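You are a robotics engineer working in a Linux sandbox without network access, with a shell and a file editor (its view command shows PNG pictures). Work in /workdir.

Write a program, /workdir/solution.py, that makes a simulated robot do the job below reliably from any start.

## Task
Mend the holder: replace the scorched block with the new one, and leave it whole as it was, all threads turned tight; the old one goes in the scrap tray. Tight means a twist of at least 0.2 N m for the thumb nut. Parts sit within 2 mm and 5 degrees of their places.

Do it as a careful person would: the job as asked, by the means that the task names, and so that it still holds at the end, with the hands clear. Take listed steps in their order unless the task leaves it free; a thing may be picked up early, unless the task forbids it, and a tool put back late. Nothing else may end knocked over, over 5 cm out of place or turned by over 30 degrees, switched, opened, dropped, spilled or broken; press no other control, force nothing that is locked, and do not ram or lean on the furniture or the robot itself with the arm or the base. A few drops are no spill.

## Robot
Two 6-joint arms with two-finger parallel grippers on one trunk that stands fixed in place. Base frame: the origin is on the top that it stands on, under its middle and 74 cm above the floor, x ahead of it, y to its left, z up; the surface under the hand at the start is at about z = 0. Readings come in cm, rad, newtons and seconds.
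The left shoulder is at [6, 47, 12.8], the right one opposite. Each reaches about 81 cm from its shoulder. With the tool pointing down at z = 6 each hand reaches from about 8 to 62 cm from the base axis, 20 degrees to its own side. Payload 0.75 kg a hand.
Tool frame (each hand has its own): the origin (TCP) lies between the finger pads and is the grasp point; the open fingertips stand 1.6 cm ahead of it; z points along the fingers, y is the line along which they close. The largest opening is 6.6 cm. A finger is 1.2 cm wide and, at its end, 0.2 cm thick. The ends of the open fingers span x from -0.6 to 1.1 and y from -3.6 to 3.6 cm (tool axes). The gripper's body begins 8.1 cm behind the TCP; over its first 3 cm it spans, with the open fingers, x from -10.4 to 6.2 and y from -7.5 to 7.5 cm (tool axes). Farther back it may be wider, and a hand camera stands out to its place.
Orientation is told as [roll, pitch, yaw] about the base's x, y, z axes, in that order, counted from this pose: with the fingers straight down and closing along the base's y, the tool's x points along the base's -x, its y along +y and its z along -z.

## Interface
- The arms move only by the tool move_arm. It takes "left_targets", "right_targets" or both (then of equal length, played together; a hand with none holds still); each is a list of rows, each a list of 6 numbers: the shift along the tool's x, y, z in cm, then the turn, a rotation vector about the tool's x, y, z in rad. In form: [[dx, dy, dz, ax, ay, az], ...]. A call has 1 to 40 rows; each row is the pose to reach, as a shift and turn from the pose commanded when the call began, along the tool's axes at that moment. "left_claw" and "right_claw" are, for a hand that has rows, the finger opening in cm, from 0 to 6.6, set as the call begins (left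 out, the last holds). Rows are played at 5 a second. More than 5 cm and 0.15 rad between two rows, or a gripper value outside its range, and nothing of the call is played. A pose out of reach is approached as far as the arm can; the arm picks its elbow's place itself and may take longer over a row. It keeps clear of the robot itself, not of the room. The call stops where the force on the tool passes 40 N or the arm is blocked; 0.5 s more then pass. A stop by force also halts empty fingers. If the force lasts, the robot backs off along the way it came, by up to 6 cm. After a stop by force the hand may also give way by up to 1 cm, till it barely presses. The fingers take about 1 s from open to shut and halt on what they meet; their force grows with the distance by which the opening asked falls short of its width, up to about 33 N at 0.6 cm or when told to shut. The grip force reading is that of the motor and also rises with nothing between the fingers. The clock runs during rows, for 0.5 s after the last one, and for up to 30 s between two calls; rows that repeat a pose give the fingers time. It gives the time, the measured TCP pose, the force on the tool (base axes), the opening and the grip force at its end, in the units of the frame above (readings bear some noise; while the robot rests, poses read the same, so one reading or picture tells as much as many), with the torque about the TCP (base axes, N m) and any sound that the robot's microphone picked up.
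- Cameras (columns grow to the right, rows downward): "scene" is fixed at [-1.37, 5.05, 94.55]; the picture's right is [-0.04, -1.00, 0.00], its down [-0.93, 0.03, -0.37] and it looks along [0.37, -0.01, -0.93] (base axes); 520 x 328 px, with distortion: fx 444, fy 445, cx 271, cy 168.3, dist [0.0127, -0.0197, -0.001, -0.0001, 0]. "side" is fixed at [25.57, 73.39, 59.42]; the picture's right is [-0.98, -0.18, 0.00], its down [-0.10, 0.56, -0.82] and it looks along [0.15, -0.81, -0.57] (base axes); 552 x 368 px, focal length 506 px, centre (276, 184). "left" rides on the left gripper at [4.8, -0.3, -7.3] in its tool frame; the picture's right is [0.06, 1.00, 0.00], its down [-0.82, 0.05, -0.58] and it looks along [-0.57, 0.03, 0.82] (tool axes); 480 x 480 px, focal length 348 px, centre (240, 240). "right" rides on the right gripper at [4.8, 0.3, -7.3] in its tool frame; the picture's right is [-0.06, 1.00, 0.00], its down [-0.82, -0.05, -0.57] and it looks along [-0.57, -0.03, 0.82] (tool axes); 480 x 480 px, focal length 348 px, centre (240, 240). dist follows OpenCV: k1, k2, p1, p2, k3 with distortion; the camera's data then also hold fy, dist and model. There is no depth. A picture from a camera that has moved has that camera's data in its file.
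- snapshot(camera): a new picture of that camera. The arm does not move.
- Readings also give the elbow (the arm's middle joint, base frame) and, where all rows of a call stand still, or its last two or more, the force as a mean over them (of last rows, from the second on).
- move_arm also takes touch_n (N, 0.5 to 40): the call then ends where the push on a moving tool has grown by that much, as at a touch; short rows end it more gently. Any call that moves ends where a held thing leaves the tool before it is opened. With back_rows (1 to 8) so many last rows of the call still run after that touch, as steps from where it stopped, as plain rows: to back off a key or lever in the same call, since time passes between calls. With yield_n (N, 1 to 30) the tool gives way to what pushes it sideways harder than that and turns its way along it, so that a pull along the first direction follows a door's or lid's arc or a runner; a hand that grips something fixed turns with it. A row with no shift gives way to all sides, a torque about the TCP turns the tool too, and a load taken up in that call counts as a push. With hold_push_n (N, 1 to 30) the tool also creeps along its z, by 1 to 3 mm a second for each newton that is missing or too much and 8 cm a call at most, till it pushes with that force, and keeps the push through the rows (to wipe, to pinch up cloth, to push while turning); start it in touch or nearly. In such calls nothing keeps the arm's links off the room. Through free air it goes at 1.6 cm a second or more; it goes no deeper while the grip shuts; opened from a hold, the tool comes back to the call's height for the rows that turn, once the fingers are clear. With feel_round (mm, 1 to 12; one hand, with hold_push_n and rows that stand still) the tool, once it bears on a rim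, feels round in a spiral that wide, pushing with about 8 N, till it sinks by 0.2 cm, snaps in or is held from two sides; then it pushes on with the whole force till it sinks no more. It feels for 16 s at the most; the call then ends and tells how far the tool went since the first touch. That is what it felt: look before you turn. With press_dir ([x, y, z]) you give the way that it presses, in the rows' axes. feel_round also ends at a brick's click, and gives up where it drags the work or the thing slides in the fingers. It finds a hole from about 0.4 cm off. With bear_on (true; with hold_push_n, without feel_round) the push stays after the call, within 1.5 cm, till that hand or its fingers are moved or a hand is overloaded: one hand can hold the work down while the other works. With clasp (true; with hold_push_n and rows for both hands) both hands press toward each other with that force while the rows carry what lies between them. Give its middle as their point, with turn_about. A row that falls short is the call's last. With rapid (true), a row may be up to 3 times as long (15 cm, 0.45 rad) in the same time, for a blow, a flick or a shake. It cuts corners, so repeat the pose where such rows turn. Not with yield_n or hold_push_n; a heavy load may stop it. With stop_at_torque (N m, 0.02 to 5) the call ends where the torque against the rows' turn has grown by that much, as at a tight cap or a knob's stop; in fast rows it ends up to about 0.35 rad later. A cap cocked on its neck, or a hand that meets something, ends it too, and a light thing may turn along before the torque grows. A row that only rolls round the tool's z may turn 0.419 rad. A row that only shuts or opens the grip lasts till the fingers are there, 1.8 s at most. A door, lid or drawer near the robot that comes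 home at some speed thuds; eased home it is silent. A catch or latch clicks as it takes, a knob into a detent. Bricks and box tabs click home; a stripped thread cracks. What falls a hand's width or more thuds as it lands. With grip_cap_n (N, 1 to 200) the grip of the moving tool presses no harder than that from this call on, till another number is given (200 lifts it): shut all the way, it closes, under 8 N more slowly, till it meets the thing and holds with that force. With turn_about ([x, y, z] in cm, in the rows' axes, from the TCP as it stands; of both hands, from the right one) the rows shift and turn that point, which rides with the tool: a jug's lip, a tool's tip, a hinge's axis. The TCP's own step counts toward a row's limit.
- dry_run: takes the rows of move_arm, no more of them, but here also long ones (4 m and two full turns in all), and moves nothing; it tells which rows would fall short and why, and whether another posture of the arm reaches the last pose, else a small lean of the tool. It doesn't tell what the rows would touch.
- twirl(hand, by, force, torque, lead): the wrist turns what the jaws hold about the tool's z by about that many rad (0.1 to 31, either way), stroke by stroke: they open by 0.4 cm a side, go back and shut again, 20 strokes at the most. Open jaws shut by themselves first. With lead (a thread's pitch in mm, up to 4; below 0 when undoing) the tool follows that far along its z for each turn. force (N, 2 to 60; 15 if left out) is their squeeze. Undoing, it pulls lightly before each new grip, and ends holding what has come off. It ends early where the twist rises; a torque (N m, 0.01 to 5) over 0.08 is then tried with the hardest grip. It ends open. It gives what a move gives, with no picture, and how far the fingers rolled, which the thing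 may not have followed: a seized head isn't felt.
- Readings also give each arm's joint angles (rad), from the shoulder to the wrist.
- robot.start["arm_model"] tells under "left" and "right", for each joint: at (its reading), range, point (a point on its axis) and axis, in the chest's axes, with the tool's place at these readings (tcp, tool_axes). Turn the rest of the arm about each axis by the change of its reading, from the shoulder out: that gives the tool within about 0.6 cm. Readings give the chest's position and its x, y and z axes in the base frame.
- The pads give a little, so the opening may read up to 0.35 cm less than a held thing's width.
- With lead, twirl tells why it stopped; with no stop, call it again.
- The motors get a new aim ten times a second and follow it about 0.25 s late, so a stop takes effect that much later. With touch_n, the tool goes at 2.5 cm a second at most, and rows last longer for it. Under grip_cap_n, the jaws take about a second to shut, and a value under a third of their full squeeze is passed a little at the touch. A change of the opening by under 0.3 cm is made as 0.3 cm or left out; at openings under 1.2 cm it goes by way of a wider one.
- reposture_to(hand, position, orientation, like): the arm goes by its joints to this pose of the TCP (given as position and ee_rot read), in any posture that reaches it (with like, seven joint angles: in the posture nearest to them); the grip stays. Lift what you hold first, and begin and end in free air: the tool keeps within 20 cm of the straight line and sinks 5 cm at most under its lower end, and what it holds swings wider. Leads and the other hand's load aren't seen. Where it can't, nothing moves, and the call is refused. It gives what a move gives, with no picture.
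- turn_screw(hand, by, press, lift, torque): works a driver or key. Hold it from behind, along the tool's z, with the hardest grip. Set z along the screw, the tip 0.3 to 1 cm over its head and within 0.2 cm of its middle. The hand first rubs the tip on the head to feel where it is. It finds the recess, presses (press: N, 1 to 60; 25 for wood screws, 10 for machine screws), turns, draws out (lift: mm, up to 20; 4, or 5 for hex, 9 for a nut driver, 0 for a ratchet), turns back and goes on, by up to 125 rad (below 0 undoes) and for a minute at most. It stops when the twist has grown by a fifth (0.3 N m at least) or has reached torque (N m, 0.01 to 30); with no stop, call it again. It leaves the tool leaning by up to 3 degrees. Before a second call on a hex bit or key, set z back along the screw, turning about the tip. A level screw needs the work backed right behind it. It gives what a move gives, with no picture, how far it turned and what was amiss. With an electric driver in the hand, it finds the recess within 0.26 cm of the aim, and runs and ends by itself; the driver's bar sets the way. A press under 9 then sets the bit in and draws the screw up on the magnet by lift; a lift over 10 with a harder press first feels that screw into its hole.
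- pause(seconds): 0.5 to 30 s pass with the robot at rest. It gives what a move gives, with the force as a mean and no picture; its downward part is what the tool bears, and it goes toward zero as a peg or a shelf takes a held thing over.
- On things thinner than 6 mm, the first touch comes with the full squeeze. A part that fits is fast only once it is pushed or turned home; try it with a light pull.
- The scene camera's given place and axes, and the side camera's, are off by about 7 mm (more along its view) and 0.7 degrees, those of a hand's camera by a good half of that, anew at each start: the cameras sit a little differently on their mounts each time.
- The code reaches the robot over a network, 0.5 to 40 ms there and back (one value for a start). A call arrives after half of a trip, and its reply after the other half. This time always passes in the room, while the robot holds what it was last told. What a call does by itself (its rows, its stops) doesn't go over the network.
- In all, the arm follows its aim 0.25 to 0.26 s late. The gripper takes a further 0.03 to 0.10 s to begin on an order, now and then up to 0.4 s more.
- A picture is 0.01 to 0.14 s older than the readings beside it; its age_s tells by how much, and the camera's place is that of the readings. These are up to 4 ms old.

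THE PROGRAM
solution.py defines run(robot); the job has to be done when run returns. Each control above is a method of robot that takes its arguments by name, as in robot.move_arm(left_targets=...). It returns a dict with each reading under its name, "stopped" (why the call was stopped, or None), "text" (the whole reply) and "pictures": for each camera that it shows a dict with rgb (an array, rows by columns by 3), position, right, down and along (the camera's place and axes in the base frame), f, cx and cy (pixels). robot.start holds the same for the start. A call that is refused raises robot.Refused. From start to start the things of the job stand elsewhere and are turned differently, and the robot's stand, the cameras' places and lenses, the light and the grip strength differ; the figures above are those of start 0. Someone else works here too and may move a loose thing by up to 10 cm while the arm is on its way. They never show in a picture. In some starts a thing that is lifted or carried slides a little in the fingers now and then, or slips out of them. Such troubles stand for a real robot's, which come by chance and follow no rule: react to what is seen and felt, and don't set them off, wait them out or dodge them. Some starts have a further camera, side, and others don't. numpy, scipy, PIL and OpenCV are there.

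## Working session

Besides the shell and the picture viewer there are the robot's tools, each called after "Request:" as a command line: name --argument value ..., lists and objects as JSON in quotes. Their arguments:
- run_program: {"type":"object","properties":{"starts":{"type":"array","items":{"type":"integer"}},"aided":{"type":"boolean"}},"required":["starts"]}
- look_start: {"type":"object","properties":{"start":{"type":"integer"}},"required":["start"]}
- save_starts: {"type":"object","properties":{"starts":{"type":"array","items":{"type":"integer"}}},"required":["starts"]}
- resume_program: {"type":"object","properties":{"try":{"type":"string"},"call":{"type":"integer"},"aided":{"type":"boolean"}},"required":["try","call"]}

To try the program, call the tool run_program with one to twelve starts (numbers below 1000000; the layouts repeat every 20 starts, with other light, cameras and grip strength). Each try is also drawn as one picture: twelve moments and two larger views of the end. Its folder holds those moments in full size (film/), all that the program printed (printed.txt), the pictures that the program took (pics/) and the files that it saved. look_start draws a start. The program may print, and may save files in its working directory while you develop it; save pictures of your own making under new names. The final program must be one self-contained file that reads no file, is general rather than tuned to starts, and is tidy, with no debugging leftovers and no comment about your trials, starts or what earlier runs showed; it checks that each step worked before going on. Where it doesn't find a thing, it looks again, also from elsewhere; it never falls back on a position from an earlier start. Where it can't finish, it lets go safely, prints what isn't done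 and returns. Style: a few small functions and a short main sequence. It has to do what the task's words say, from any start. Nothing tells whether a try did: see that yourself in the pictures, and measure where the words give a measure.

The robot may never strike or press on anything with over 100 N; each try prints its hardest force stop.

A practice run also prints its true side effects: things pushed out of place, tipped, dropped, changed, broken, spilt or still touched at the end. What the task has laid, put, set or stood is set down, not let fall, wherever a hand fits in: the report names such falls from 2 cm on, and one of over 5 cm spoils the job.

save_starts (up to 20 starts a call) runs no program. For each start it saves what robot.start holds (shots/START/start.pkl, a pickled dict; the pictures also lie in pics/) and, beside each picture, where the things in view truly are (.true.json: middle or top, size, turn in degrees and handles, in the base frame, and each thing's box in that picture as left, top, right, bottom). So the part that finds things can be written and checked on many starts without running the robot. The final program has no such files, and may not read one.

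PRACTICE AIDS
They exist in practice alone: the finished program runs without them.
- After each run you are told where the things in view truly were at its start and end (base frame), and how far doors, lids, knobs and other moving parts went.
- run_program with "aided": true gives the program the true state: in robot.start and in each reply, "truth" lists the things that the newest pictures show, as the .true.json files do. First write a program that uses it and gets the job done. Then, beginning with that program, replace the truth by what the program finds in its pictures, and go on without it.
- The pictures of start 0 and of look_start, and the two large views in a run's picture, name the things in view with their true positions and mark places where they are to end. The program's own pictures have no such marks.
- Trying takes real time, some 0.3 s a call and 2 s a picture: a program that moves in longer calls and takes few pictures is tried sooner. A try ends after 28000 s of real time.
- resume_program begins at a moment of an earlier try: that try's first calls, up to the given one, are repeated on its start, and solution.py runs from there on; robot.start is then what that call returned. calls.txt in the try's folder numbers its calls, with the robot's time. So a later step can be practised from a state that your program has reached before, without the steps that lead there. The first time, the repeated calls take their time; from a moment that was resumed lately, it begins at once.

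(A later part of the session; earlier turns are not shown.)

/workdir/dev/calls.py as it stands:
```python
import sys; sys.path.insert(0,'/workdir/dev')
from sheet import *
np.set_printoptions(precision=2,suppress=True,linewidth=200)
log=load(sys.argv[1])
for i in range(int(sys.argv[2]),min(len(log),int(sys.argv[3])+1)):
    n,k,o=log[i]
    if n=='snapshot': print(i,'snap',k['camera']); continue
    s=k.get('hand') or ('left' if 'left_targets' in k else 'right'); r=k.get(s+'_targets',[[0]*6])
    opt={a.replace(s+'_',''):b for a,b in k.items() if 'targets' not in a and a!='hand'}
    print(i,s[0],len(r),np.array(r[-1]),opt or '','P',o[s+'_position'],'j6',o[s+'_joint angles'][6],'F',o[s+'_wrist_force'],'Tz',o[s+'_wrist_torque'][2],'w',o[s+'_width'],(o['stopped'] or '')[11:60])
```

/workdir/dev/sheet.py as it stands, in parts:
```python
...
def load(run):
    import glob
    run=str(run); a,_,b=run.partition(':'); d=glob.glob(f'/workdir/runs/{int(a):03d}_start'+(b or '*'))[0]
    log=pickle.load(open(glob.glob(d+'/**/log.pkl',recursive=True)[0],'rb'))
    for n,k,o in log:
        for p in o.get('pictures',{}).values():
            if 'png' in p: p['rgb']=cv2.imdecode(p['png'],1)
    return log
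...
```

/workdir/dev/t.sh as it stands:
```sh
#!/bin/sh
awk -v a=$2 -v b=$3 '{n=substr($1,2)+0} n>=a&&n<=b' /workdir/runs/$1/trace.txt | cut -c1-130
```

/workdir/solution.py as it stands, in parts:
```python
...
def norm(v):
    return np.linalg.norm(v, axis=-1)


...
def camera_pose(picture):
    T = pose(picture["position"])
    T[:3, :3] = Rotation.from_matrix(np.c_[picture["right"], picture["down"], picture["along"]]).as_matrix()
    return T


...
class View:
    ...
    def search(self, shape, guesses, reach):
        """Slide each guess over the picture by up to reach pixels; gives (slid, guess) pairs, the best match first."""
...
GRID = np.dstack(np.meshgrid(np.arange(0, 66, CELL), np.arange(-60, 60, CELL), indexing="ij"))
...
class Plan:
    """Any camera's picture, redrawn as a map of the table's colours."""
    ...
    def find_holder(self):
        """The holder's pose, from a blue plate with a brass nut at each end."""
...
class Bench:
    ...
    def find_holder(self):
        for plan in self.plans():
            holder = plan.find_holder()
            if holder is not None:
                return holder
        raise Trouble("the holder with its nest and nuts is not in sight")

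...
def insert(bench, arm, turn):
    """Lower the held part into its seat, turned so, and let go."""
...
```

```bash
cd /workdir && dev/t.sh 025_start72 236 350; python3 dev/calls.py 25:72 244 256
```

```text
[236]  sight new block 1.29 0.94 tilt 0 | 0.97 0.81 tilt 92 | [37.73 18.64  1.24] cpu 3
[236] > stand_up new block
[236] > straddle new block
[238]  sight new block 1.31 0.96 tilt 0 | [37.75 18.64  1.23] cpu 0
[240]  sight new block 1.34 0.99 tilt 0 | [37.74 18.64  1.22] cpu 0
[248] held 0.84 [-0.03 -0.02  3.09] [ 0.4 -0.1]
[248] > insert left
[252] TROUBLE the new block does not show in the fingers
[252] > let_go
[252] > set_down left
[253] STOP row 1 (left hand): the held thing left the tool
[253] TROUBLE the new block slipped out of the fingers
[256] > fit new block
[256] > survey new block
[261] > pick new block
[261] > scout new block
[265]  sight new block 0.62 0.72 tilt 66 | 0.61 0.69 tilt 25 | [61.95 54.18  2.11] cpu 3
[265] > stand_up new block
[265] > straddle new block
[265] > straddle new block
[265] > straddle new block
[267]  sight new block -0.10 0.00 tilt 64 | [61.99 51.48  2.24] cpu 0
[268]  sight new block 0.05 0.00 tilt 0 | 0.00 0.00 tilt 89 | [63.6  52.98  1.14] cpu 3
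[268] TROUBLE the new block is not where it was
[268] > let_go
[271] > fit new block
[271] > survey new block
[277] > pick new block
[277] > scout new block
[281]  sight new block 0.49 0.44 tilt 0 | 0.45 0.45 tilt 90 | [62.04 56.38  1.16] cpu 3
[281] TROUBLE the new block is not where it was
[281] > let_go
[284] > fit new block
[284] > survey new block
[293] > pick new block
[293] > scout new block
[295]  sight new block 0.54 0.54 tilt 89 | 0.53 0.63 tilt 57 | [68.95 16.07  1.82] cpu 6
[295] > stand_up new block
[295] > straddle new block
[295] > straddle new block
[295] > straddle new block
[295] > straddle new block
[295] TROUBLE there is no room to take the toppled new block
[295] > let_go
[295] > fit new block
[295] > survey new block
[303] > pick new block
[303] > scout new block
[306]  sight new block 0.05 0.00 tilt 0 | 0.01 0.00 tilt 90 | [67.49 15.55  1.3 ] cpu 6
[306] TROUBLE the new block is not where it was
[306] > let_go
[306] > fit new block
[306] > survey new block
[310] > pick new block
[310] > scout new block
[314]  sight new block 0.58 0.65 tilt 26 | 0.55 0.65 tilt 65 | [62.36 53.77  1.51] cpu 3
[314] > stand_up new block
[314] > straddle new block
[318]  sight new block 0.52 0.59 tilt 22 | [61.4  56.09  1.79] cpu 0
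[322]  sight new block -0.07 0.00 tilt 21 | [62.4  59.15  1.75] cpu 0
[323]  sight new block 0.48 0.48 tilt 89 | 0.05 0.00 tilt 0 | [62.14 54.34  1.97] cpu 6
[323] TROUBLE the new block is not where it was
[323] > let_go
[326] > fit new block
[326] > survey new block
[331] > pick new block
[331] > scout new block
[335]  sight new block 0.51 0.61 tilt 72 | 0.49 0.44 tilt 0 | [62.53 53.8   1.53] cpu 3
[335] > stand_up new block
[335] > straddle new block
[335] > straddle new block
[335] > straddle new block
[338]  sight new block 0.40 0.51 tilt 75 | [62.27 56.29  1.62] cpu 0
[341]  sight new block 0.27 0.38 tilt 77 | [62.52 53.65  1.69] cpu 0
[342]  sight new block 0.34 0.34 tilt 89 | 0.33 0.41 tilt 26 | [62.9  53.67  1.27] cpu 3
[342] TROUBLE the new block is not where it was
[342] > let_go
244 l 2 [-0.16 -0.41 -0.05  0.   -0.01  0.  ] {'touch_n': 12} P [37.17, 18.37, 3.19] j6 0.986 F [-1.3, 1.4, -0.6] Tz -0.05 w 4.82 
245 l 1 [0. 0. 0. 0. 0. 0.] {'grip_cap_n': 34, 'claw': 0.0} P [37.3, 18.37, 3.29] j6 0.99 F [-1.0, 1.5, 0.5] Tz -0.01 w 3.48 
246 l 3 [-0.24 -0.09 -1.16  0.01 -0.01 -0.  ] {'touch_n': 25} P [37.36, 18.44, 3.76] j6 0.995 F [-0.3, 0.2, -3.3] Tz -0.05 w 3.48 
247 l 3 [ 0.05 -0.01 -0.59  0.    0.    0.01] {'touch_n': 25} P [37.26, 18.43, 4.43] j6 0.988 F [-0.1, -0.3, -2.8] Tz 0.0 w 3.48 
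248 snap left
249 l 3 [ 0.34  0.3  -2.48 -0.01  0.01  0.  ]  P [36.86, 18.76, 6.82] j6 0.99 F [0.2, -0.2, -1.7] Tz 0.02 w 3.48 
250 l 17 [ 12.72 -15.02  -1.56  -0.02   0.03   0.16]  P [29.71, 0.82, 10.23] j6 1.199 F [-2.5, 4.6, -1.3] Tz -0.01 w 3.48 
251 l 3 [-0.04 -0.02  2.78  0.01  0.01 -0.01]  P [29.75, 0.23, 8.09] j6 1.201 F [0.8, 0.0, 0.8] Tz -0.04 w 3.5 
252 snap left
253 l 4 [ 0.17 -0.17 -3.6   0.02 -0.01  0.01]  P [29.7, 0.3, 7.72] j6 1.201 F [0.4, -0.4, 0.8] Tz -0.05 w 0.0 row 1 (left hand): the held thing left the tool; 
254 l 2 [ 0.  0.  0.  0. -0.  0.]  P [29.67, 0.33, 7.72] j6 1.201 F [0.0, 1.7, 0.0] Tz -0.01 w 0.0 
255 l 1 [0. 0. 0. 0. 0. 0.] {'grip_cap_n': 34, 'claw': 3.6} P [29.73, 0.38, 7.73] j6 1.201 F [-0.9, 2.5, -1.8] Tz 0.0 w 3.6 
256 l 4 [ 0.13 -0.22 -3.68  0.01 -0.01 -0.  ]  P [29.69, 0.51, 10.17] j6 1.203 F [-0.7, 0.9, -2.2] Tz 0.03 w 3.6 
```

View /workdir/runs/025_start72/film.png

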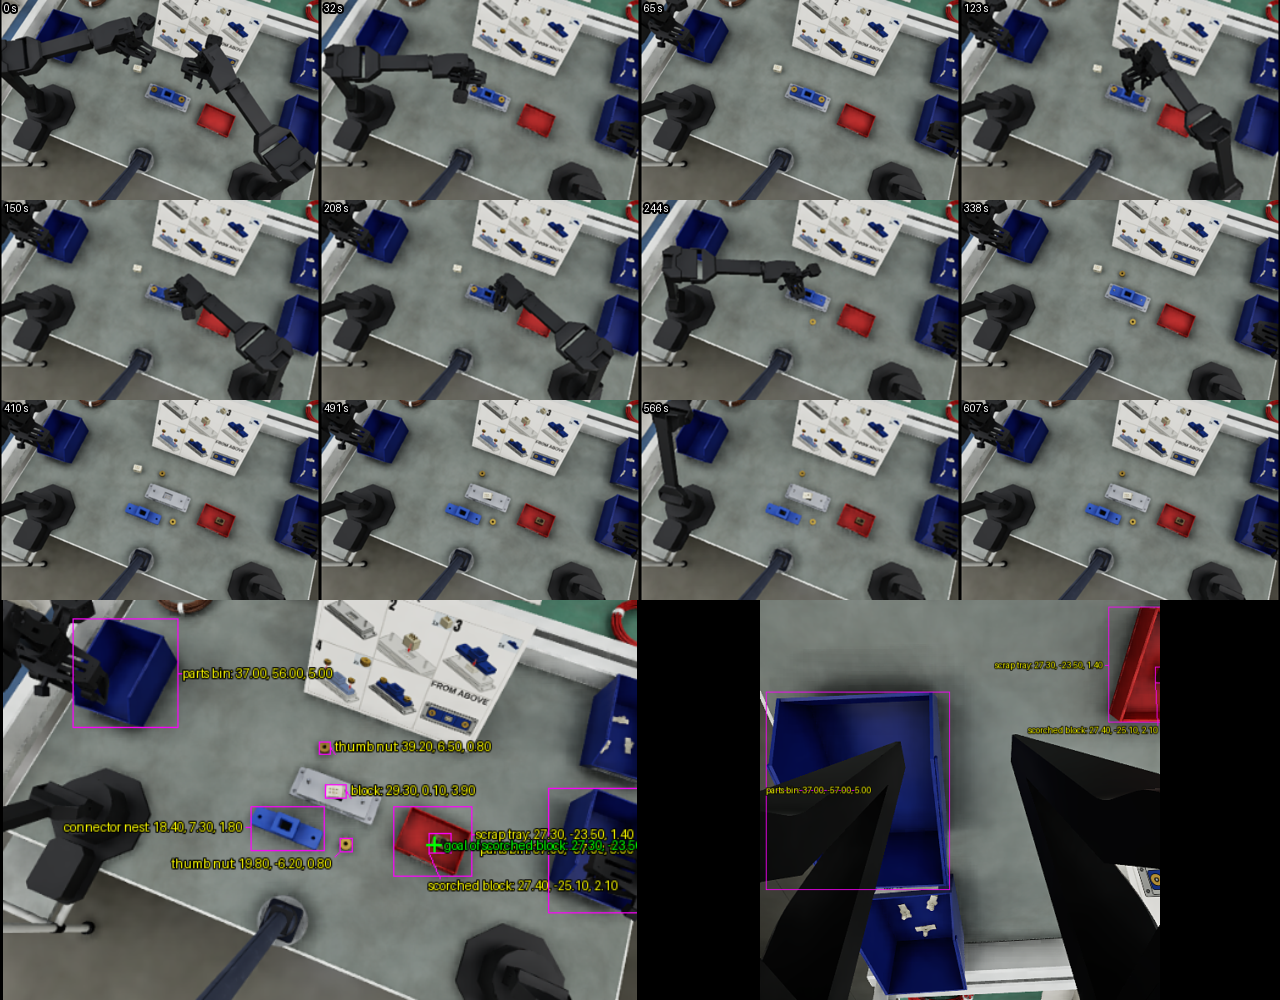

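```bash
cd /workdir && cat dev/sheet.py | head -40; cat dev/best.py; cat dev/drop.py
```

```text
import sys,pickle,numpy as np,cv2
def sheet(ims,out,cols=4,labels=None,scale=1):
    h=max(i.shape[0] for i in ims); w=max(i.shape[1] for i in ims)
    rows=-(-len(ims)//cols); g=np.zeros((rows*h,cols*w,3),np.uint8)
    for k,i in enumerate(ims):
        i=np.ascontiguousarray(i).copy()
        if labels: cv2.putText(i,str(labels[k]),(4,i.shape[0]-8),0,0.6,(255,255,0),2)
        g[k//cols*h:k//cols*h+i.shape[0],k%cols*w:k%cols*w+i.shape[1]]=i
    if scale!=1: g=cv2.resize(g,None,fx=scale,fy=scale,interpolation=cv2.INTER_AREA if scale<1 else cv2.INTER_CUBIC)
    cv2.imwrite(out,g[...,::-1])
def load(run):
    import glob
    run=str(run); a,_,b=run.partition(':'); d=glob.glob(f'/workdir/runs/{int(a):03d}_start'+(b or '*'))[0]
    log=pickle.load(open(glob.glob(d+'/**/log.pkl',recursive=True)[0],'rb'))
    for n,k,o in log:
        for p in o.get('pictures',{}).values():
            if 'png' in p: p['rgb']=cv2.imdecode(p['png'],1)
    return log
if __name__=='__main__':
    log=load(sys.argv[1]); lo=int(sys.argv[2]) if len(sys.argv)>2 else 1; hi=int(sys.argv[3]) if len(sys.argv)>3 else 9999
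    cols=int(sys.argv[4]) if len(sys.argv)>4 else 4; sc=float(sys.argv[5]) if len(sys.argv)>5 else 1
    ims=[];lab=[]
    for i,(n,k,o) in enumerate(log):
        if lo<=i<=hi:
            for c,p in o.get('pictures',{}).items(): ims.append(p['rgb']); lab.append(f'{i} {c}')
    sheet(ims,'/workdir/view/a.png',cols,lab,sc)
import sys; sys.path.insert(0,'/workdir/dev')
from fits import *
ims=[];lab=[]
for arg in sys.argv[1:]:   # RUN:START/call,call : the best fit of each call
    run,calls=arg.split('/'); log=load(run); N=notes(run)
    for c in map(int,calls.split(',')):
        rgb=list(log[c][2]['pictures'].values())[0]['rgb']; F=[n for n in N if n[1]==c]
        n=max(F,key=lambda n:(n[0]=="sight",n[3])); ims.append(overlay(rgb,n[2],pad=40)); lab.append('%d %.2f'%(c,n[3]))
sheet(ims,'/workdir/view/a.png',min(4,len(ims)),lab)

# ======== development only: let each part fall once, tilted
RNG=None; DROPPED=set()
def _drop(bench,arm):
    global RNG
    RNG=RNG or np.random.default_rng(int(abs(LOG.start['left_position'][0]*100+LOG.start['right_position'][1]*1e4)))
    part=arm.part; DROPPED.add(part); bench.taboo+=[pose((10,y,0)) for y in (-9,-3,3,9)]+[pose((16,y,0)) for y in (-12,-6,0,6,12)]; place=bench.free_spot(arm,()); del bench.taboo[-9:]; lift=bench.headroom(arm)
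    for _ in range(200):
        a=RNG.uniform(0,2*np.pi); axis=np.array([np.cos(a),np.sin(a),0])
        if part.shape is NEST: axis=place[:3,1]*RNG.choice([-1,1])
        T=nudged(raised(place@arm.grip,1),np.r_[0,0,0,axis*RNG.uniform(0.8,1.35)]); T=raised(T,lift([T]))
        if arm.reaches(T,2) and T[2,3]<8 and norm(carried(T,np.array([0,0,-20]))[:2])>13: break
    bench.travel(arm,T); arm.jaws(6.6); say('DROP from',T[:3,3]); bench.expect_free(arm,None) if arm.get('width')<0 else None
    part.last,part.place,arm.part=arm.tool()@inv(arm.grip),None,None
    raise Trouble('dropped the '+part.name)
_sd=set_down
def set_down(bench,arm,*a):
    if arm.part not in DROPPED: _drop(bench,arm)
    return _sd(bench,arm,*a)
_ins=insert
def insert(bench,arm,*a):
    if arm.part not in DROPPED: _drop(bench,arm)
    return _ins(bench,arm,*a)
_sight=Bench.sight
def _sight2(s,arm,part,anew):
    ok=_sight(s,arm,part,anew)
    if ok and not upright(part.place) or not ok:
        T=[t for t in LOG.log[-1][2].get('truth',[]) if 'centre' in t and np.hypot(*(np.array(t['centre'][:2])-part.place[:2,3]))<4]
        say('  mine',carried(part.place,part.shape.middle),round(np.degrees(np.arccos(part.place[2,2]))),[(t['centre'],t['tilt']) for t in T])
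    return ok
Bench.sight=_sight2
```

```bash
cd /workdir && python3 dev/sheet.py 25:72 248 265 4 0.7; dev/t.sh 025_start76 210 440 | grep -v "> s\|> p\|> l"
```

```text
[215] held 0.94 [-0.16  0.02  3.02] [ 0.4 -0.2]
[219] held 0.97 [-0.17  0.02  2.98] [ 0.8 -0.1]
[219]  sight scrap tray 1.03 1.00 tilt 0 | [ 28.5  -24.39   1.36] cpu 0
[220] STOP row 3 (right hand): the held thing left the tool
[220] TROUBLE the scorched block slipped out of the fingers
[225] > fit new block
[229]  sight new block 1.28 0.93 tilt 0 | 0.96 0.84 tilt 92 | [21.81 14.02  1.16] cpu 3
[231]  sight new block 1.28 0.93 tilt 0 | [21.78 14.06  1.2 ] cpu 0
[233]  sight new block 1.34 0.99 tilt 0 | [21.74 14.07  1.17] cpu 0
[239] held 0.82 [-0.04 -0.    3.08] [ 0.5 -0.2]
[239] > insert left
[243] held 0.87 [-0.05  0.02  3.09] [ 0.4 -0.1]
[243]  fit Shape 0.85 [ 0.   0.2  0.5  0.1 -0.1 -0. ]
[245] press 0.48 [ 0.1 -0.4 -4.8 -0.3 -0.1  0. ] [-1.1  1.3 -0.5]
[246] press -0.01 [-0.2  0.3  0.1 -0.1  0.1  0.2] [-0.8  1.9 10.4]
[250]  fit Shape 0.83 [-0.1 -0.   0.5  0.3  0.1  0.1]
[251]  fit Shape 0.95 [ 0.1 -0.  -0.1  0.   0.1 -0.1]
[251] > fit nest
[259]  sight nest 0.92 0.89 tilt 0 | 0.57 0.60 tilt 177 | [38.85  6.2   2.49] cpu 6
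[261]  sight nest 0.91 0.88 tilt 0 | [38.86  6.24  2.46] cpu 0
[263]  sight nest 0.91 0.88 tilt 0 | [38.84  6.2   2.39] cpu 0
[269] held 0.77 [-0.11 -0.    3.14] [0.4 0.1]
[269] > insert left
[273] held 0.68 [-0.12 -0.01  3.18] [0.4 0.2]
[273]  fit Shape 0.89 [-0.   0.4  0.6  0.   0.2  0. ]
[275] press 1.71 [  0.5   0.3 -17.1   0.2   0.1   0.1] [-0.4  0.4 -0.7]
[276] press 0.92 [ 0.3  0.5 -9.2  0.2  0.1  0.1] [ 0.2  0.5 -0.4]
[277] press 0.15 [ 0.5  0.1 -1.5  0.2  0.1  0. ] [ 0.3  0.3 -1. ]
[278] press -0.04 [0.3 0.5 0.4 0.2 0.2 0. ] [ 0.1 -0.7  4. ]
[282]  fit Shape 0.85 [-0.2 -0.   0.5 -0.1  0.2  0. ]
[283]  fit Shape 0.84 [ 0.1  0.1 -0.3  0.1  0.   0.1]
[292]  sight thumb nut 0.98 0.95 tilt 0 | 0.57 0.67 tilt 48 | [20.27 -5.94  0.85] cpu 3
[294]  sight thumb nut 0.89 0.86 tilt 0 | [18.9  -5.32  0.92] cpu 0
[296]  sight thumb nut 0.03 0.00 tilt 0 | [21.57 -5.    1.04] cpu 0
[297]  sight thumb nut 0.03 0.00 tilt 0 | 0.00 0.00 tilt 90 | [21.45 -4.85  1.04] cpu 3
[297] TROUBLE the thumb nut is not where it was
[304]  sight thumb nut 0.99 0.96 tilt 0 | 0.61 0.70 tilt 23 | [11.94 -1.58  0.88] cpu 3
[306]  sight thumb nut 0.97 0.94 tilt 0 | [11.91 -1.69  1.05] cpu 0
[308]  sight thumb nut 0.90 0.87 tilt 0 | [11.9  -1.74  1.06] cpu 0
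[317] held 0.83 [-0.06  0.01  2.06] [ 0.8 -0. ]
[320] STOP row 5 (right hand): the held thing left the tool
[320] TROUBLE the thumb nut slipped out of the fingers
[327]  sight thumb nut 0.83 0.83 tilt 90 | 0.57 0.54 tilt 0 | [20.99 -6.54  1.21] cpu 3
[330]  sight thumb nut 0.68 0.68 tilt 90 | [20.97 -6.67  1.28] cpu 0
[332]  sight thumb nut 0.73 0.73 tilt 89 | [20.98 -6.63  1.4 ] cpu 0
[345] held 0.71 [ 1.35 -0.    1.03] [-56.8   0.3]
[350] held 0.48 [ 0.97 -0.05  1.6 ] [-56.6   1.3]
[352] STOP row 5 (left hand): touch
[358]  sight thumb nut 0.79 0.79 tilt 89 | 0.47 0.56 tilt 19 | [16.94 19.31  1.19] cpu 3
[360]  sight thumb nut 0.69 0.69 tilt 90 | [17.21 19.19  1.26] cpu 0
[362]  sight thumb nut 0.75 0.75 tilt 90 | [17.15 19.22  1.33] cpu 0
[369] held 0.86 [-0.51 -0.    1.62] [45.6 -0.1]
[370] STOP row 5 (left hand): the held thing left the tool
[370] TROUBLE the thumb nut slipped out of the fingers
[378]  sight thumb nut 0.88 0.91 tilt 179 | 0.69 0.66 tilt 0 | [15.03 19.78  0.32] cpu 3
[382]  sight thumb nut 0.54 0.57 tilt 179 | [14.92 19.67  0.53] cpu 0
[385]  sight thumb nut 0.85 0.88 tilt 179 | [15.05 19.76  0.35] cpu 0
[387]  sight thumb nut 0.77 0.80 tilt 179 | [15.03 19.86  0.4 ] cpu 0
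[392] TROUBLE the hand met something on its way
[400]  sight thumb nut 0.86 0.89 tilt 179 | 0.76 0.73 tilt 0 | [15.04 19.74  0.33] cpu 3
[404]  sight thumb nut 0.55 0.58 tilt 179 | [14.94 19.6   0.54] cpu 0
[407]  sight thumb nut 0.93 0.96 tilt 178 | [15.07 19.79  0.37] cpu 0
[409]  sight thumb nut 0.77 0.80 tilt 179 | [15.04 19.84  0.45] cpu 0
[417] TROUBLE the hand met something on its way
[425]  sight thumb nut 0.91 0.94 tilt 179 | 0.75 0.72 tilt 0 | [15.04 19.79  0.31] cpu 3
[429]  sight thumb nut 0.54 0.57 tilt 179 | [14.94 19.61  0.56] cpu 0
[432]  sight thumb nut 0.89 0.92 tilt 179 | [15.08 19.78  0.34] cpu 0
[434]  sight thumb nut 0.76 0.79 tilt 179 | [15.04 19.81  0.44] cpu 0
```

View /workdir/view/a.png

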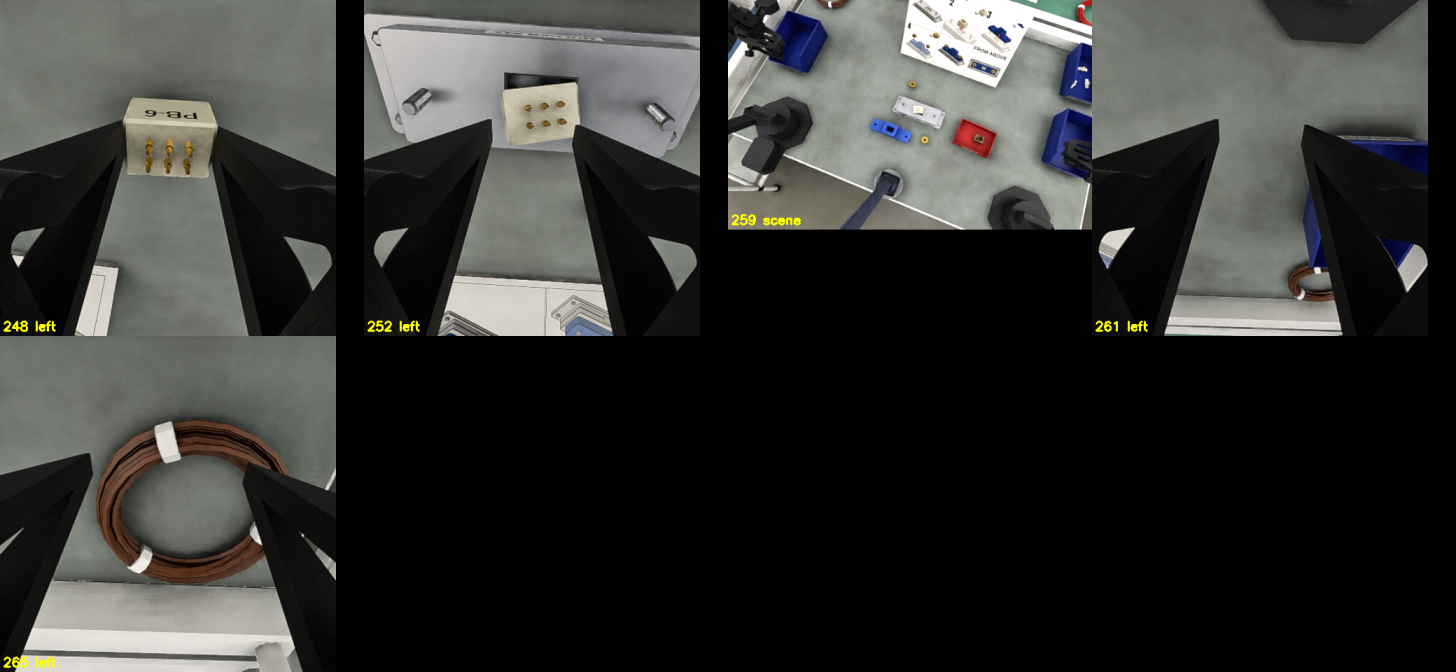

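```bash
cd /workdir && dev/t.sh 025_start76 434 560 | grep -v "> s\|> p\|> l" | head -40; python3 dev/calls.py 25:76 386 394;  python3 dev/calls.py 25:76 410 419; python3 dev/calls.py 25:76 435 446
```

```text
[434]  sight thumb nut 0.76 0.79 tilt 179 | [15.04 19.81  0.44] cpu 0
[441] held 0.8 [0.92 0.01 0.89] [-34.5   0.3]
[447] held 0.76 [ 0.95 -0.    0.87] [-34.7   0.2]
[449] STOP row 6 (left hand): touch
[456]  sight thumb nut 0.88 0.88 tilt 90 | 0.47 0.50 tilt 180 | [17.67 19.48  1.11] cpu 3
[458]  sight thumb nut 0.68 0.68 tilt 89 | [17.78 19.35  1.3 ] cpu 0
[460]  sight thumb nut 0.77 0.77 tilt 89 | [17.78 19.4   1.32] cpu 0
[467] held 0.86 [-0.56 -0.02  1.53] [45.7  0.6]
[470] held 0.74 [-0.59 -0.01  1.53] [46.1  1.2]
[474] STOP row 5 (left hand): touch
[481]  sight thumb nut 0.98 0.95 tilt 0 | 0.57 0.66 tilt 24 | [18.44 19.63  0.78] cpu 3
[483]  sight thumb nut 0.86 0.83 tilt 0 | [18.38 19.62  0.85] cpu 0
[485]  sight thumb nut 0.90 0.87 tilt 0 | [18.35 19.61  0.83] cpu 0
[493] held 0.83 [-0.05 -0.01  1.88] [ 0.7 -0.2]
[496] held 0.88 [-0.07 -0.    1.9 ] [ 1.1 -0.3]
[499] STOP row 6 (left hand): touch
[504]  sight thumb nut 0.96 0.93 tilt 0 | 0.63 0.72 tilt 19 | [18.    4.15  0.96] cpu 3
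[508]  sight thumb nut 0.97 0.94 tilt 0 | [17.93  4.    1.02] cpu 0
[510]  sight thumb nut 0.93 0.90 tilt 0 | [17.95  3.93  1.06] cpu 0
[518] held 0.87 [-0.    0.02  1.86] [ 0.4 -0.6]
[523] held 0.85 [-0.03  0.01  1.88] [ 1.  -0.4]
[523]  fit Shape 0.78 [ 0.4 -0.8 -0.  -0.1  0.2  0. ]
[523] grip [-0.03  0.01  1.88] [ 1.04 -0.43]
[526] down [ 0.7  0.  -6.2 -0.1 -0.1 -0.1] [0.6 0.8 8.3] 
[528] pull 0.0 [  0.8   1.7 -18.2]
[536] turn 5.2 0.53 0.07 32.9 
[542] turn 5.2 0.43 0.08 32.4 
[548] turn 5.2 0.33 0.04 33.2 
[554] turn 5.2 0.22 0.04 32.9 
386 l 1 [-1.61  0.14  1.75 -0.01 -0.01 -0.  ] {'claw': 3.8850922408607236} P [14.73, 17.98, 4.67] j6 -0.168 F [0.9, -0.9, 0.8] Tz 0.0 w 3.9 
387 snap left
388 l 3 [-0.48 -0.18  1.08 -0.01  0.01 -0.  ] {'touch_n': 12} P [14.56, 18.18, 3.58] j6 -0.157 F [1.2, -0.5, 0.9] Tz -0.02 w 3.9 
389 l 4 [-1.24 -0.01  1.65 -0.    0.    0.  ] {'touch_n': 12} P [14.52, 18.21, 1.59] j6 -0.152 F [0.7, -1.7, 5.1] Tz 0.06 w 3.9 
390 l 2 [-0.27  0.17 -0.28  0.   -0.01 -0.01] {'touch_n': 12} P [14.52, 18.21, 1.59] j6 -0.147 F [-0.9, 2.1, 5.8] Tz -0.03 w 3.9 
391 l 2 [ 0.27 -0.01  0.11  0.01 -0.   -0.  ] {'touch_n': 12} P [14.53, 18.21, 1.59] j6 -0.145 F [0.0, -0.8, 7.2] Tz -0.02 w 3.9 
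392 l 2 [-0.07 -0.01  0.07  0.   -0.    0.01] {'touch_n': 12} P [14.53, 18.23, 1.59] j6 -0.145 F [0.5, -1.8, 9.5] Tz -0.02 w 3.9 
393 l 2 [-0.06 -0.06 -0.23 -0.   -0.01 -0.  ]  P [14.53, 18.23, 1.59] j6 -0.145 F [-0.1, 1.5, 2.6] Tz -0.03 w 3.9 
394 l 1 [0. 0. 0. 0. 0. 0.] {'grip_cap_n': 34, 'claw': 4.9} P [15.01, 18.23, 1.59] j6 -0.148 F [1.9, 0.4, 3.8] Tz -0.04 w 4.86 
410 l 3 [-0.51 -0.23  0.91 -0.    0.01 -0.  ] {'touch_n': 12} P [14.47, 18.23, 3.48] j6 -0.152 F [-0.4, -0.3, 1.5] Tz 0.01 w 3.9 
411 l 3 [-1.18  0.28  1.52  0.01 -0.   -0.01] {'touch_n': 12} P [14.53, 18.3, 1.59] j6 -0.143 F [0.5, -2.2, 3.4] Tz 0.04 w 3.9 
412 l 2 [-0.37 -0.04 -0.42 -0.   -0.01  0.  ] {'touch_n': 12} P [14.54, 18.29, 1.58] j6 -0.147 F [0.1, 2.7, 2.8] Tz -0.03 w 3.9 
413 l 2 [ 0.19 -0.01 -0.46 -0.   -0.02 -0.01] {'touch_n': 12} P [14.56, 18.25, 1.6] j6 -0.147 F [-0.5, 0.8, 0.9] Tz -0.09 w 3.9 
414 l 2 [-0.18 -0.03  0.29  0.    0.01 -0.  ] {'touch_n': 12} P [14.57, 18.25, 1.6] j6 -0.145 F [-0.6, 4.5, 4.4] Tz -0.16 w 3.9 
415 l 2 [-0.11 -0.06 -0.02 -0.   -0.    0.  ] {'touch_n': 12} P [14.57, 18.25, 1.61] j6 -0.136 F [-0.3, 5.0, 5.5] Tz -0.1 w 3.9 
416 l 2 [-0.12 -0.03 -0.01 -0.   -0.01  0.02] {'touch_n': 12} P [14.57, 18.22, 1.59] j6 -0.148 F [-0.7, 5.8, 5.7] Tz -0.11 w 3.9 
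417 l 2 [ 0.04 -0.08  0.17 -0.    0.   -0.01] {'touch_n': 12} P [14.57, 18.21, 1.6] j6 -0.147 F [0.0, 4.3, 9.7] Tz -0.13 w 3.9 
418 l 2 [-0.03  0.18 -0.17  0.   -0.    0.  ]  P [14.57, 18.22, 1.6] j6 -0.147 F [-1.2, 5.7, 6.4] Tz -0.12 w 3.92 
419 l 1 [0. 0. 0. 0. 0. 0.] {'grip_cap_n': 34, 'claw': 4.92} P [15.05, 18.23, 1.6] j6 -0.147 F [0.9, 5.3, 4.7] Tz -0.16 w 4.9 
435 l 3 [-0.47 -0.29  1.14 -0.01  0.02 -0.  ] {'touch_n': 12} P [14.54, 18.17, 3.5] j6 -0.154 F [0.6, 0.5, -0.1] Tz 0.05 w 3.9 
436 l 3 [-1.18  0.09  1.55  0.    0.   -0.01] {'touch_n': 12} P [14.55, 18.18, 1.59] j6 -0.138 F [0.4, -1.5, 4.6] Tz 0.0 w 3.9 
437 l 2 [ 0.15  0.08 -0.56  0.   -0.02  0.01] {'touch_n': 12} P [14.55, 18.18, 1.59] j6 -0.141 F [1.0, -0.8, 2.1] Tz 0.01 w 3.9 
438 l 1 [0. 0. 0. 0. 0. 0.] {'grip_cap_n': 34, 'claw': 0.0} P [14.26, 18.16, 1.57] j6 -0.145 F [0.3, -1.2, 3.2] Tz 0.04 w 2.58 
439 l 3 [ 0.1  -0.32 -0.82  0.   -0.01  0.  ] {'touch_n': 25} P [14.25, 18.05, 1.95] j6 -0.145 F [0.9, -0.1, -2.1] Tz 0.0 w 2.58 
440 l 3 [ 0.62 -0.07 -0.13  0.    0.01  0.  ] {'touch_n': 25} P [14.2, 18.07, 2.53] j6 -0.145 F [0.5, -2.2, -1.8] Tz -0.01 w 2.58 
441 snap left
442 l 1 [ 0.03 -0.06 -0.33  0.01 -0.   -0.01]  P [14.13, 18.23, 2.68] j6 -0.145 F [-0.2, -0.1, -3.4] Tz 0.0 w 2.58 
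443 l 2 [ 1.25 -0.01 -1.44 -0.    0.    0.  ]  P [14.08, 18.44, 4.57] j6 -0.148 F [-0.3, 0.2, -2.1] Tz 0.0 w 2.58 
444 l 1 [-0.35  0.03  0.35 -0.    0.   -0.  ]  P [14.12, 18.27, 4.61] j6 -0.15 F [0.2, 2.2, 0.0] Tz 0.01 w 2.58 
445 l 6 [0.  0.  0.  0.  0.  2.2]  P [14.19, 18.13, 4.68] j6 -2.34 F [-0.1, 0.6, 0.2] Tz 0.03 w 2.58 
446 l 11 [ 2.7  -2.92 -0.31 -1.   -0.5  -0.72]  P [17.93, 18.63, 5.15] j6 -2.325 F [2.0, -1.0, -2.0] Tz -0.03 w 2.58 
```

```bash
cd /workdir && cat > dev/cream.py <<'EOF'
import sys,glob,re; sys.path.insert(0,'/workdir/dev'); sys.path.insert(0,'/workdir')
from sheet import *
from solution import *
np.set_printoptions(precision=2,suppress=True,linewidth=200)
ims=[]
for d in sorted(glob.glob('/workdir/runs/02[045]_start*')):
    tr=open(d+'/trace.txt').read(); run=d[-11:-8]+':'+d[-2:]
    m=re.search(r'\[(\d+)\] > fit nest',tr)
    if run=='025:72': n=256
    elif m: n=int(m[1])
    else: continue
    log=load(run); S=[o['pictures']['scene'] for a,k,o in log if a=='snapshot' and k['camera']=='scene']
    holder=Plan(S[0],camera_pose(S[0])).find_holder()
    pic=next(o['pictures']['scene'] for a,k,o in log[n:] if a=='snapshot' and k['camera']=='scene')
    P=Plan(pic,camera_pose(pic),holder)
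    logs=np.log(P.rgb.astype(np.float32)+8); table=P.seen&(np.ptp(P.rgb,axis=2)<0.25*P.rgb.max(2))&(P.rgb.max(2)>50)
    r,g,b=np.moveaxis(logs-np.median(logs[table],0),-1,0); light=(r+g+b)/3
    near=norm(GRID-holder[:2,3]-(0.6,0))<1.0; rest=P.holder&(norm(GRID-holder[:2,3])>3.5)&P.masks['white']
    print(run,'block g-b',np.percentile((g-b)[near],[10,50]),'r-b',np.percentile((r-b)[near],[10,50]),'light %.2f'%np.median(light[near]),'| base g-b',np.percentile((g-b)[rest],[50,95]),'r-b',np.percentile((r-b)[rest],[50,95]),'light %.2f'%np.median(light[rest]), P.rgb[near].mean(0).round())
EOF
python3 dev/cream.py
```

```text
020:31 block g-b [-0.03  0.  ] r-b [0.05 0.09] light 0.41 | base g-b [-0.06 -0.05] r-b [-0.01  0.02] light 0.42 [243. 243. 230.]
020:40 block g-b [-0.02  0.01] r-b [0.02 0.06] light 0.44 | base g-b [-0.09 -0.08] r-b [-0.06 -0.05] light 0.35 [212. 209. 192.]
020:43 block g-b [0.01 0.04] r-b [0.07 0.11] light 0.38 | base g-b [-0.04 -0.03] r-b [0.   0.01] light 0.34 [195. 194. 182.]
020:46 block g-b [0.03 0.06] r-b [0.08 0.11] light 0.47 | base g-b [-0.08 -0.07] r-b [-0.07 -0.05] light 0.49 [193. 185. 162.]
020:48 block g-b [0.01 0.03] r-b [0.05 0.08] light 0.31 | base g-b [-0.05 -0.04] r-b [-0.02 -0.01] light 0.31 [140. 140. 130.]
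020:49 block g-b [-0.01  0.02] r-b [0.03 0.07] light 0.44 | base g-b [-0.08 -0.07] r-b [-0.07 -0.07] light 0.33 [200. 191. 169.]
020:52 block g-b [0.02 0.03] r-b [0.08 0.1 ] light 0.48 | base g-b [-0.03 -0.01] r-b [0.03 0.04] light 0.28 [207. 202. 185.]
020:53 block g-b [0.02 0.03] r-b [0.1  0.12] light 0.44 | base g-b [-0.03 -0.02] r-b [0.03 0.04] light 0.30 [214. 213. 196.]
020:55 block g-b [-0.01  0.02] r-b [0.04 0.08] light 0.46 | base g-b [-0.09 -0.08] r-b [-0.08 -0.07] light 0.36 [218. 208. 189.]
020:56 block g-b [0.03 0.04] r-b [0.06 0.09] light 0.43 | base g-b [-0.04 -0.03] r-b [-0.02 -0.01] light 0.30 [194. 184. 167.]
020:57 block g-b [-0.02  0.01] r-b [0.02 0.06] light 0.41 | base g-b [-0.09 -0.08] r-b [-0.07 -0.06] light 0.28 [226. 210. 183.]
024:60 block g-b [-0.01  0.01] r-b [0.03 0.06] light 0.47 | base g-b [-0.1  -0.08] r-b [-0.08 -0.07] light 0.35 [210. 204. 185.]
024:61 block g-b [0.01 0.03] r-b [0.06 0.09] light 0.37 | base g-b [-0.05 -0.04] r-b [-0.01  0.  ] light 0.36 [197. 199. 190.]
024:62 block g-b [0.01 0.03] r-b [0.07 0.1 ] light 0.48 | base g-b [-0.07 -0.06] r-b [-0.04 -0.03] light 0.47 [203. 202. 178.]
024:63 block g-b [0.01 0.04] r-b [0.05 0.09] light 0.34 | base g-b [-0.04 -0.03] r-b [-0.01 -0.  ] light 0.28 [219. 216. 206.]
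024:64 block g-b [-0.04 -0.02] r-b [0.03 0.05] light 0.37 | base g-b [-0.06 -0.05] r-b [-0.02 -0.01] light 0.32 [239. 240. 230.]
024:65 block g-b [-0.    0.02] r-b [0.04 0.08] light 0.49 | base g-b [-0.1  -0.09] r-b [-0.1  -0.08] light 0.34 [225. 224. 200.]
024:66 block g-b [0.03 0.05] r-b [0.09 0.12] light 0.41 | base g-b [-0.06 -0.05] r-b [-0.02 -0.01] light 0.31 [208. 202. 183.]
024:67 block g-b [0.01 0.03] r-b [0.05 0.08] light 0.36 | base g-b [-0.08 -0.07] r-b [-0.06 -0.06] light 0.33 [212. 206. 188.]
024:68 block g-b [0.02 0.05] r-b [0.07 0.12] light 0.41 | base g-b [-0.05 -0.05] r-b [-0.02 -0.02] light 0.32 [202. 199. 176.]
024:69 block g-b [0.02 0.04] r-b [0.06 0.09] light 0.35 | base g-b [-0.06 -0.05] r-b [-0.04 -0.03] light 0.28 [218. 215. 203.]
024:70 block g-b [0.01 0.03] r-b [0.06 0.08] light 0.37 | base g-b [-0.05 -0.03] r-b [-0.01 -0.  ] light 0.36 [225. 229. 219.]
024:71 block g-b [-0.01  0.  ] r-b [0.04 0.06] light 0.49 | base g-b [-0.08 -0.07] r-b [-0.04 -0.03] light 0.34 [199. 195. 178.]
025:72 block g-b [-0.01  0.04] r-b [0.03 0.08] light 0.44 | base g-b [-0.07 -0.06] r-b [-0.04 -0.03] light 0.33 [247. 242. 222.]
025:73 block g-b [0.04 0.06] r-b [0.1  0.13] light 0.49 | base g-b [-0.04 -0.04] r-b [-0.01  0.  ] light 0.42 [188. 184. 166.]
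025:74 block g-b [0.02 0.04] r-b [0.06 0.08] light 0.36 | base g-b [-0.03 -0.02] r-b [0.   0.01] light 0.28 [238. 230. 210.]
025:75 block g-b [0.01 0.04] r-b [0.07 0.1 ] light 0.40 | base g-b [-0.05 -0.04] r-b [-0.02 -0.01] light 0.33 [206. 201. 181.]
025:76 block g-b [0.02 0.05] r-b [0.08 0.11] light 0.37 | base g-b [-0.02 -0.01] r-b [0.02 0.03] light 0.27 [196. 196. 181.]
025:77 block g-b [0.   0.02] r-b [0.06 0.08] light 0.34 | base g-b [-0.07 -0.06] r-b [-0.05 -0.04] light 0.27 [221. 213. 193.]
025:78 block g-b [-0.01  0.02] r-b [0.04 0.08] light 0.40 | base g-b [-0.05 -0.04] r-b [-0.02 -0.01] light 0.35 [160. 160. 154.]
025:79 block g-b [0.02 0.03] r-b [0.06 0.09] light 0.36 | base g-b [-0.03 -0.02] r-b [0.01 0.02] light 0.34 [214. 211. 201.]
025:80 block g-b [0.01 0.03] r-b [0.08 0.11] light 0.43 | base g-b [-0.06 -0.05] r-b [-0.02 -0.01] light 0.37 [201. 196. 180.]
025:81 block g-b [-0.02  0.01] r-b [0.03 0.06] light 0.49 | base g-b [-0.12 -0.11] r-b [-0.12 -0.11] light 0.41 [200. 193. 166.]
025:82 block g-b [-0.01  0.02] r-b [0.05 0.08] light 0.50 | base g-b [-0.08 -0.07] r-b [-0.06 -0.05] light 0.47 [219. 217. 198.]
025:83 block g-b [0.01 0.04] r-b [0.08 0.11] light 0.45 | base g-b [-0.06 -0.05] r-b [-0.03 -0.01] light 0.32 [221. 212. 191.]
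```

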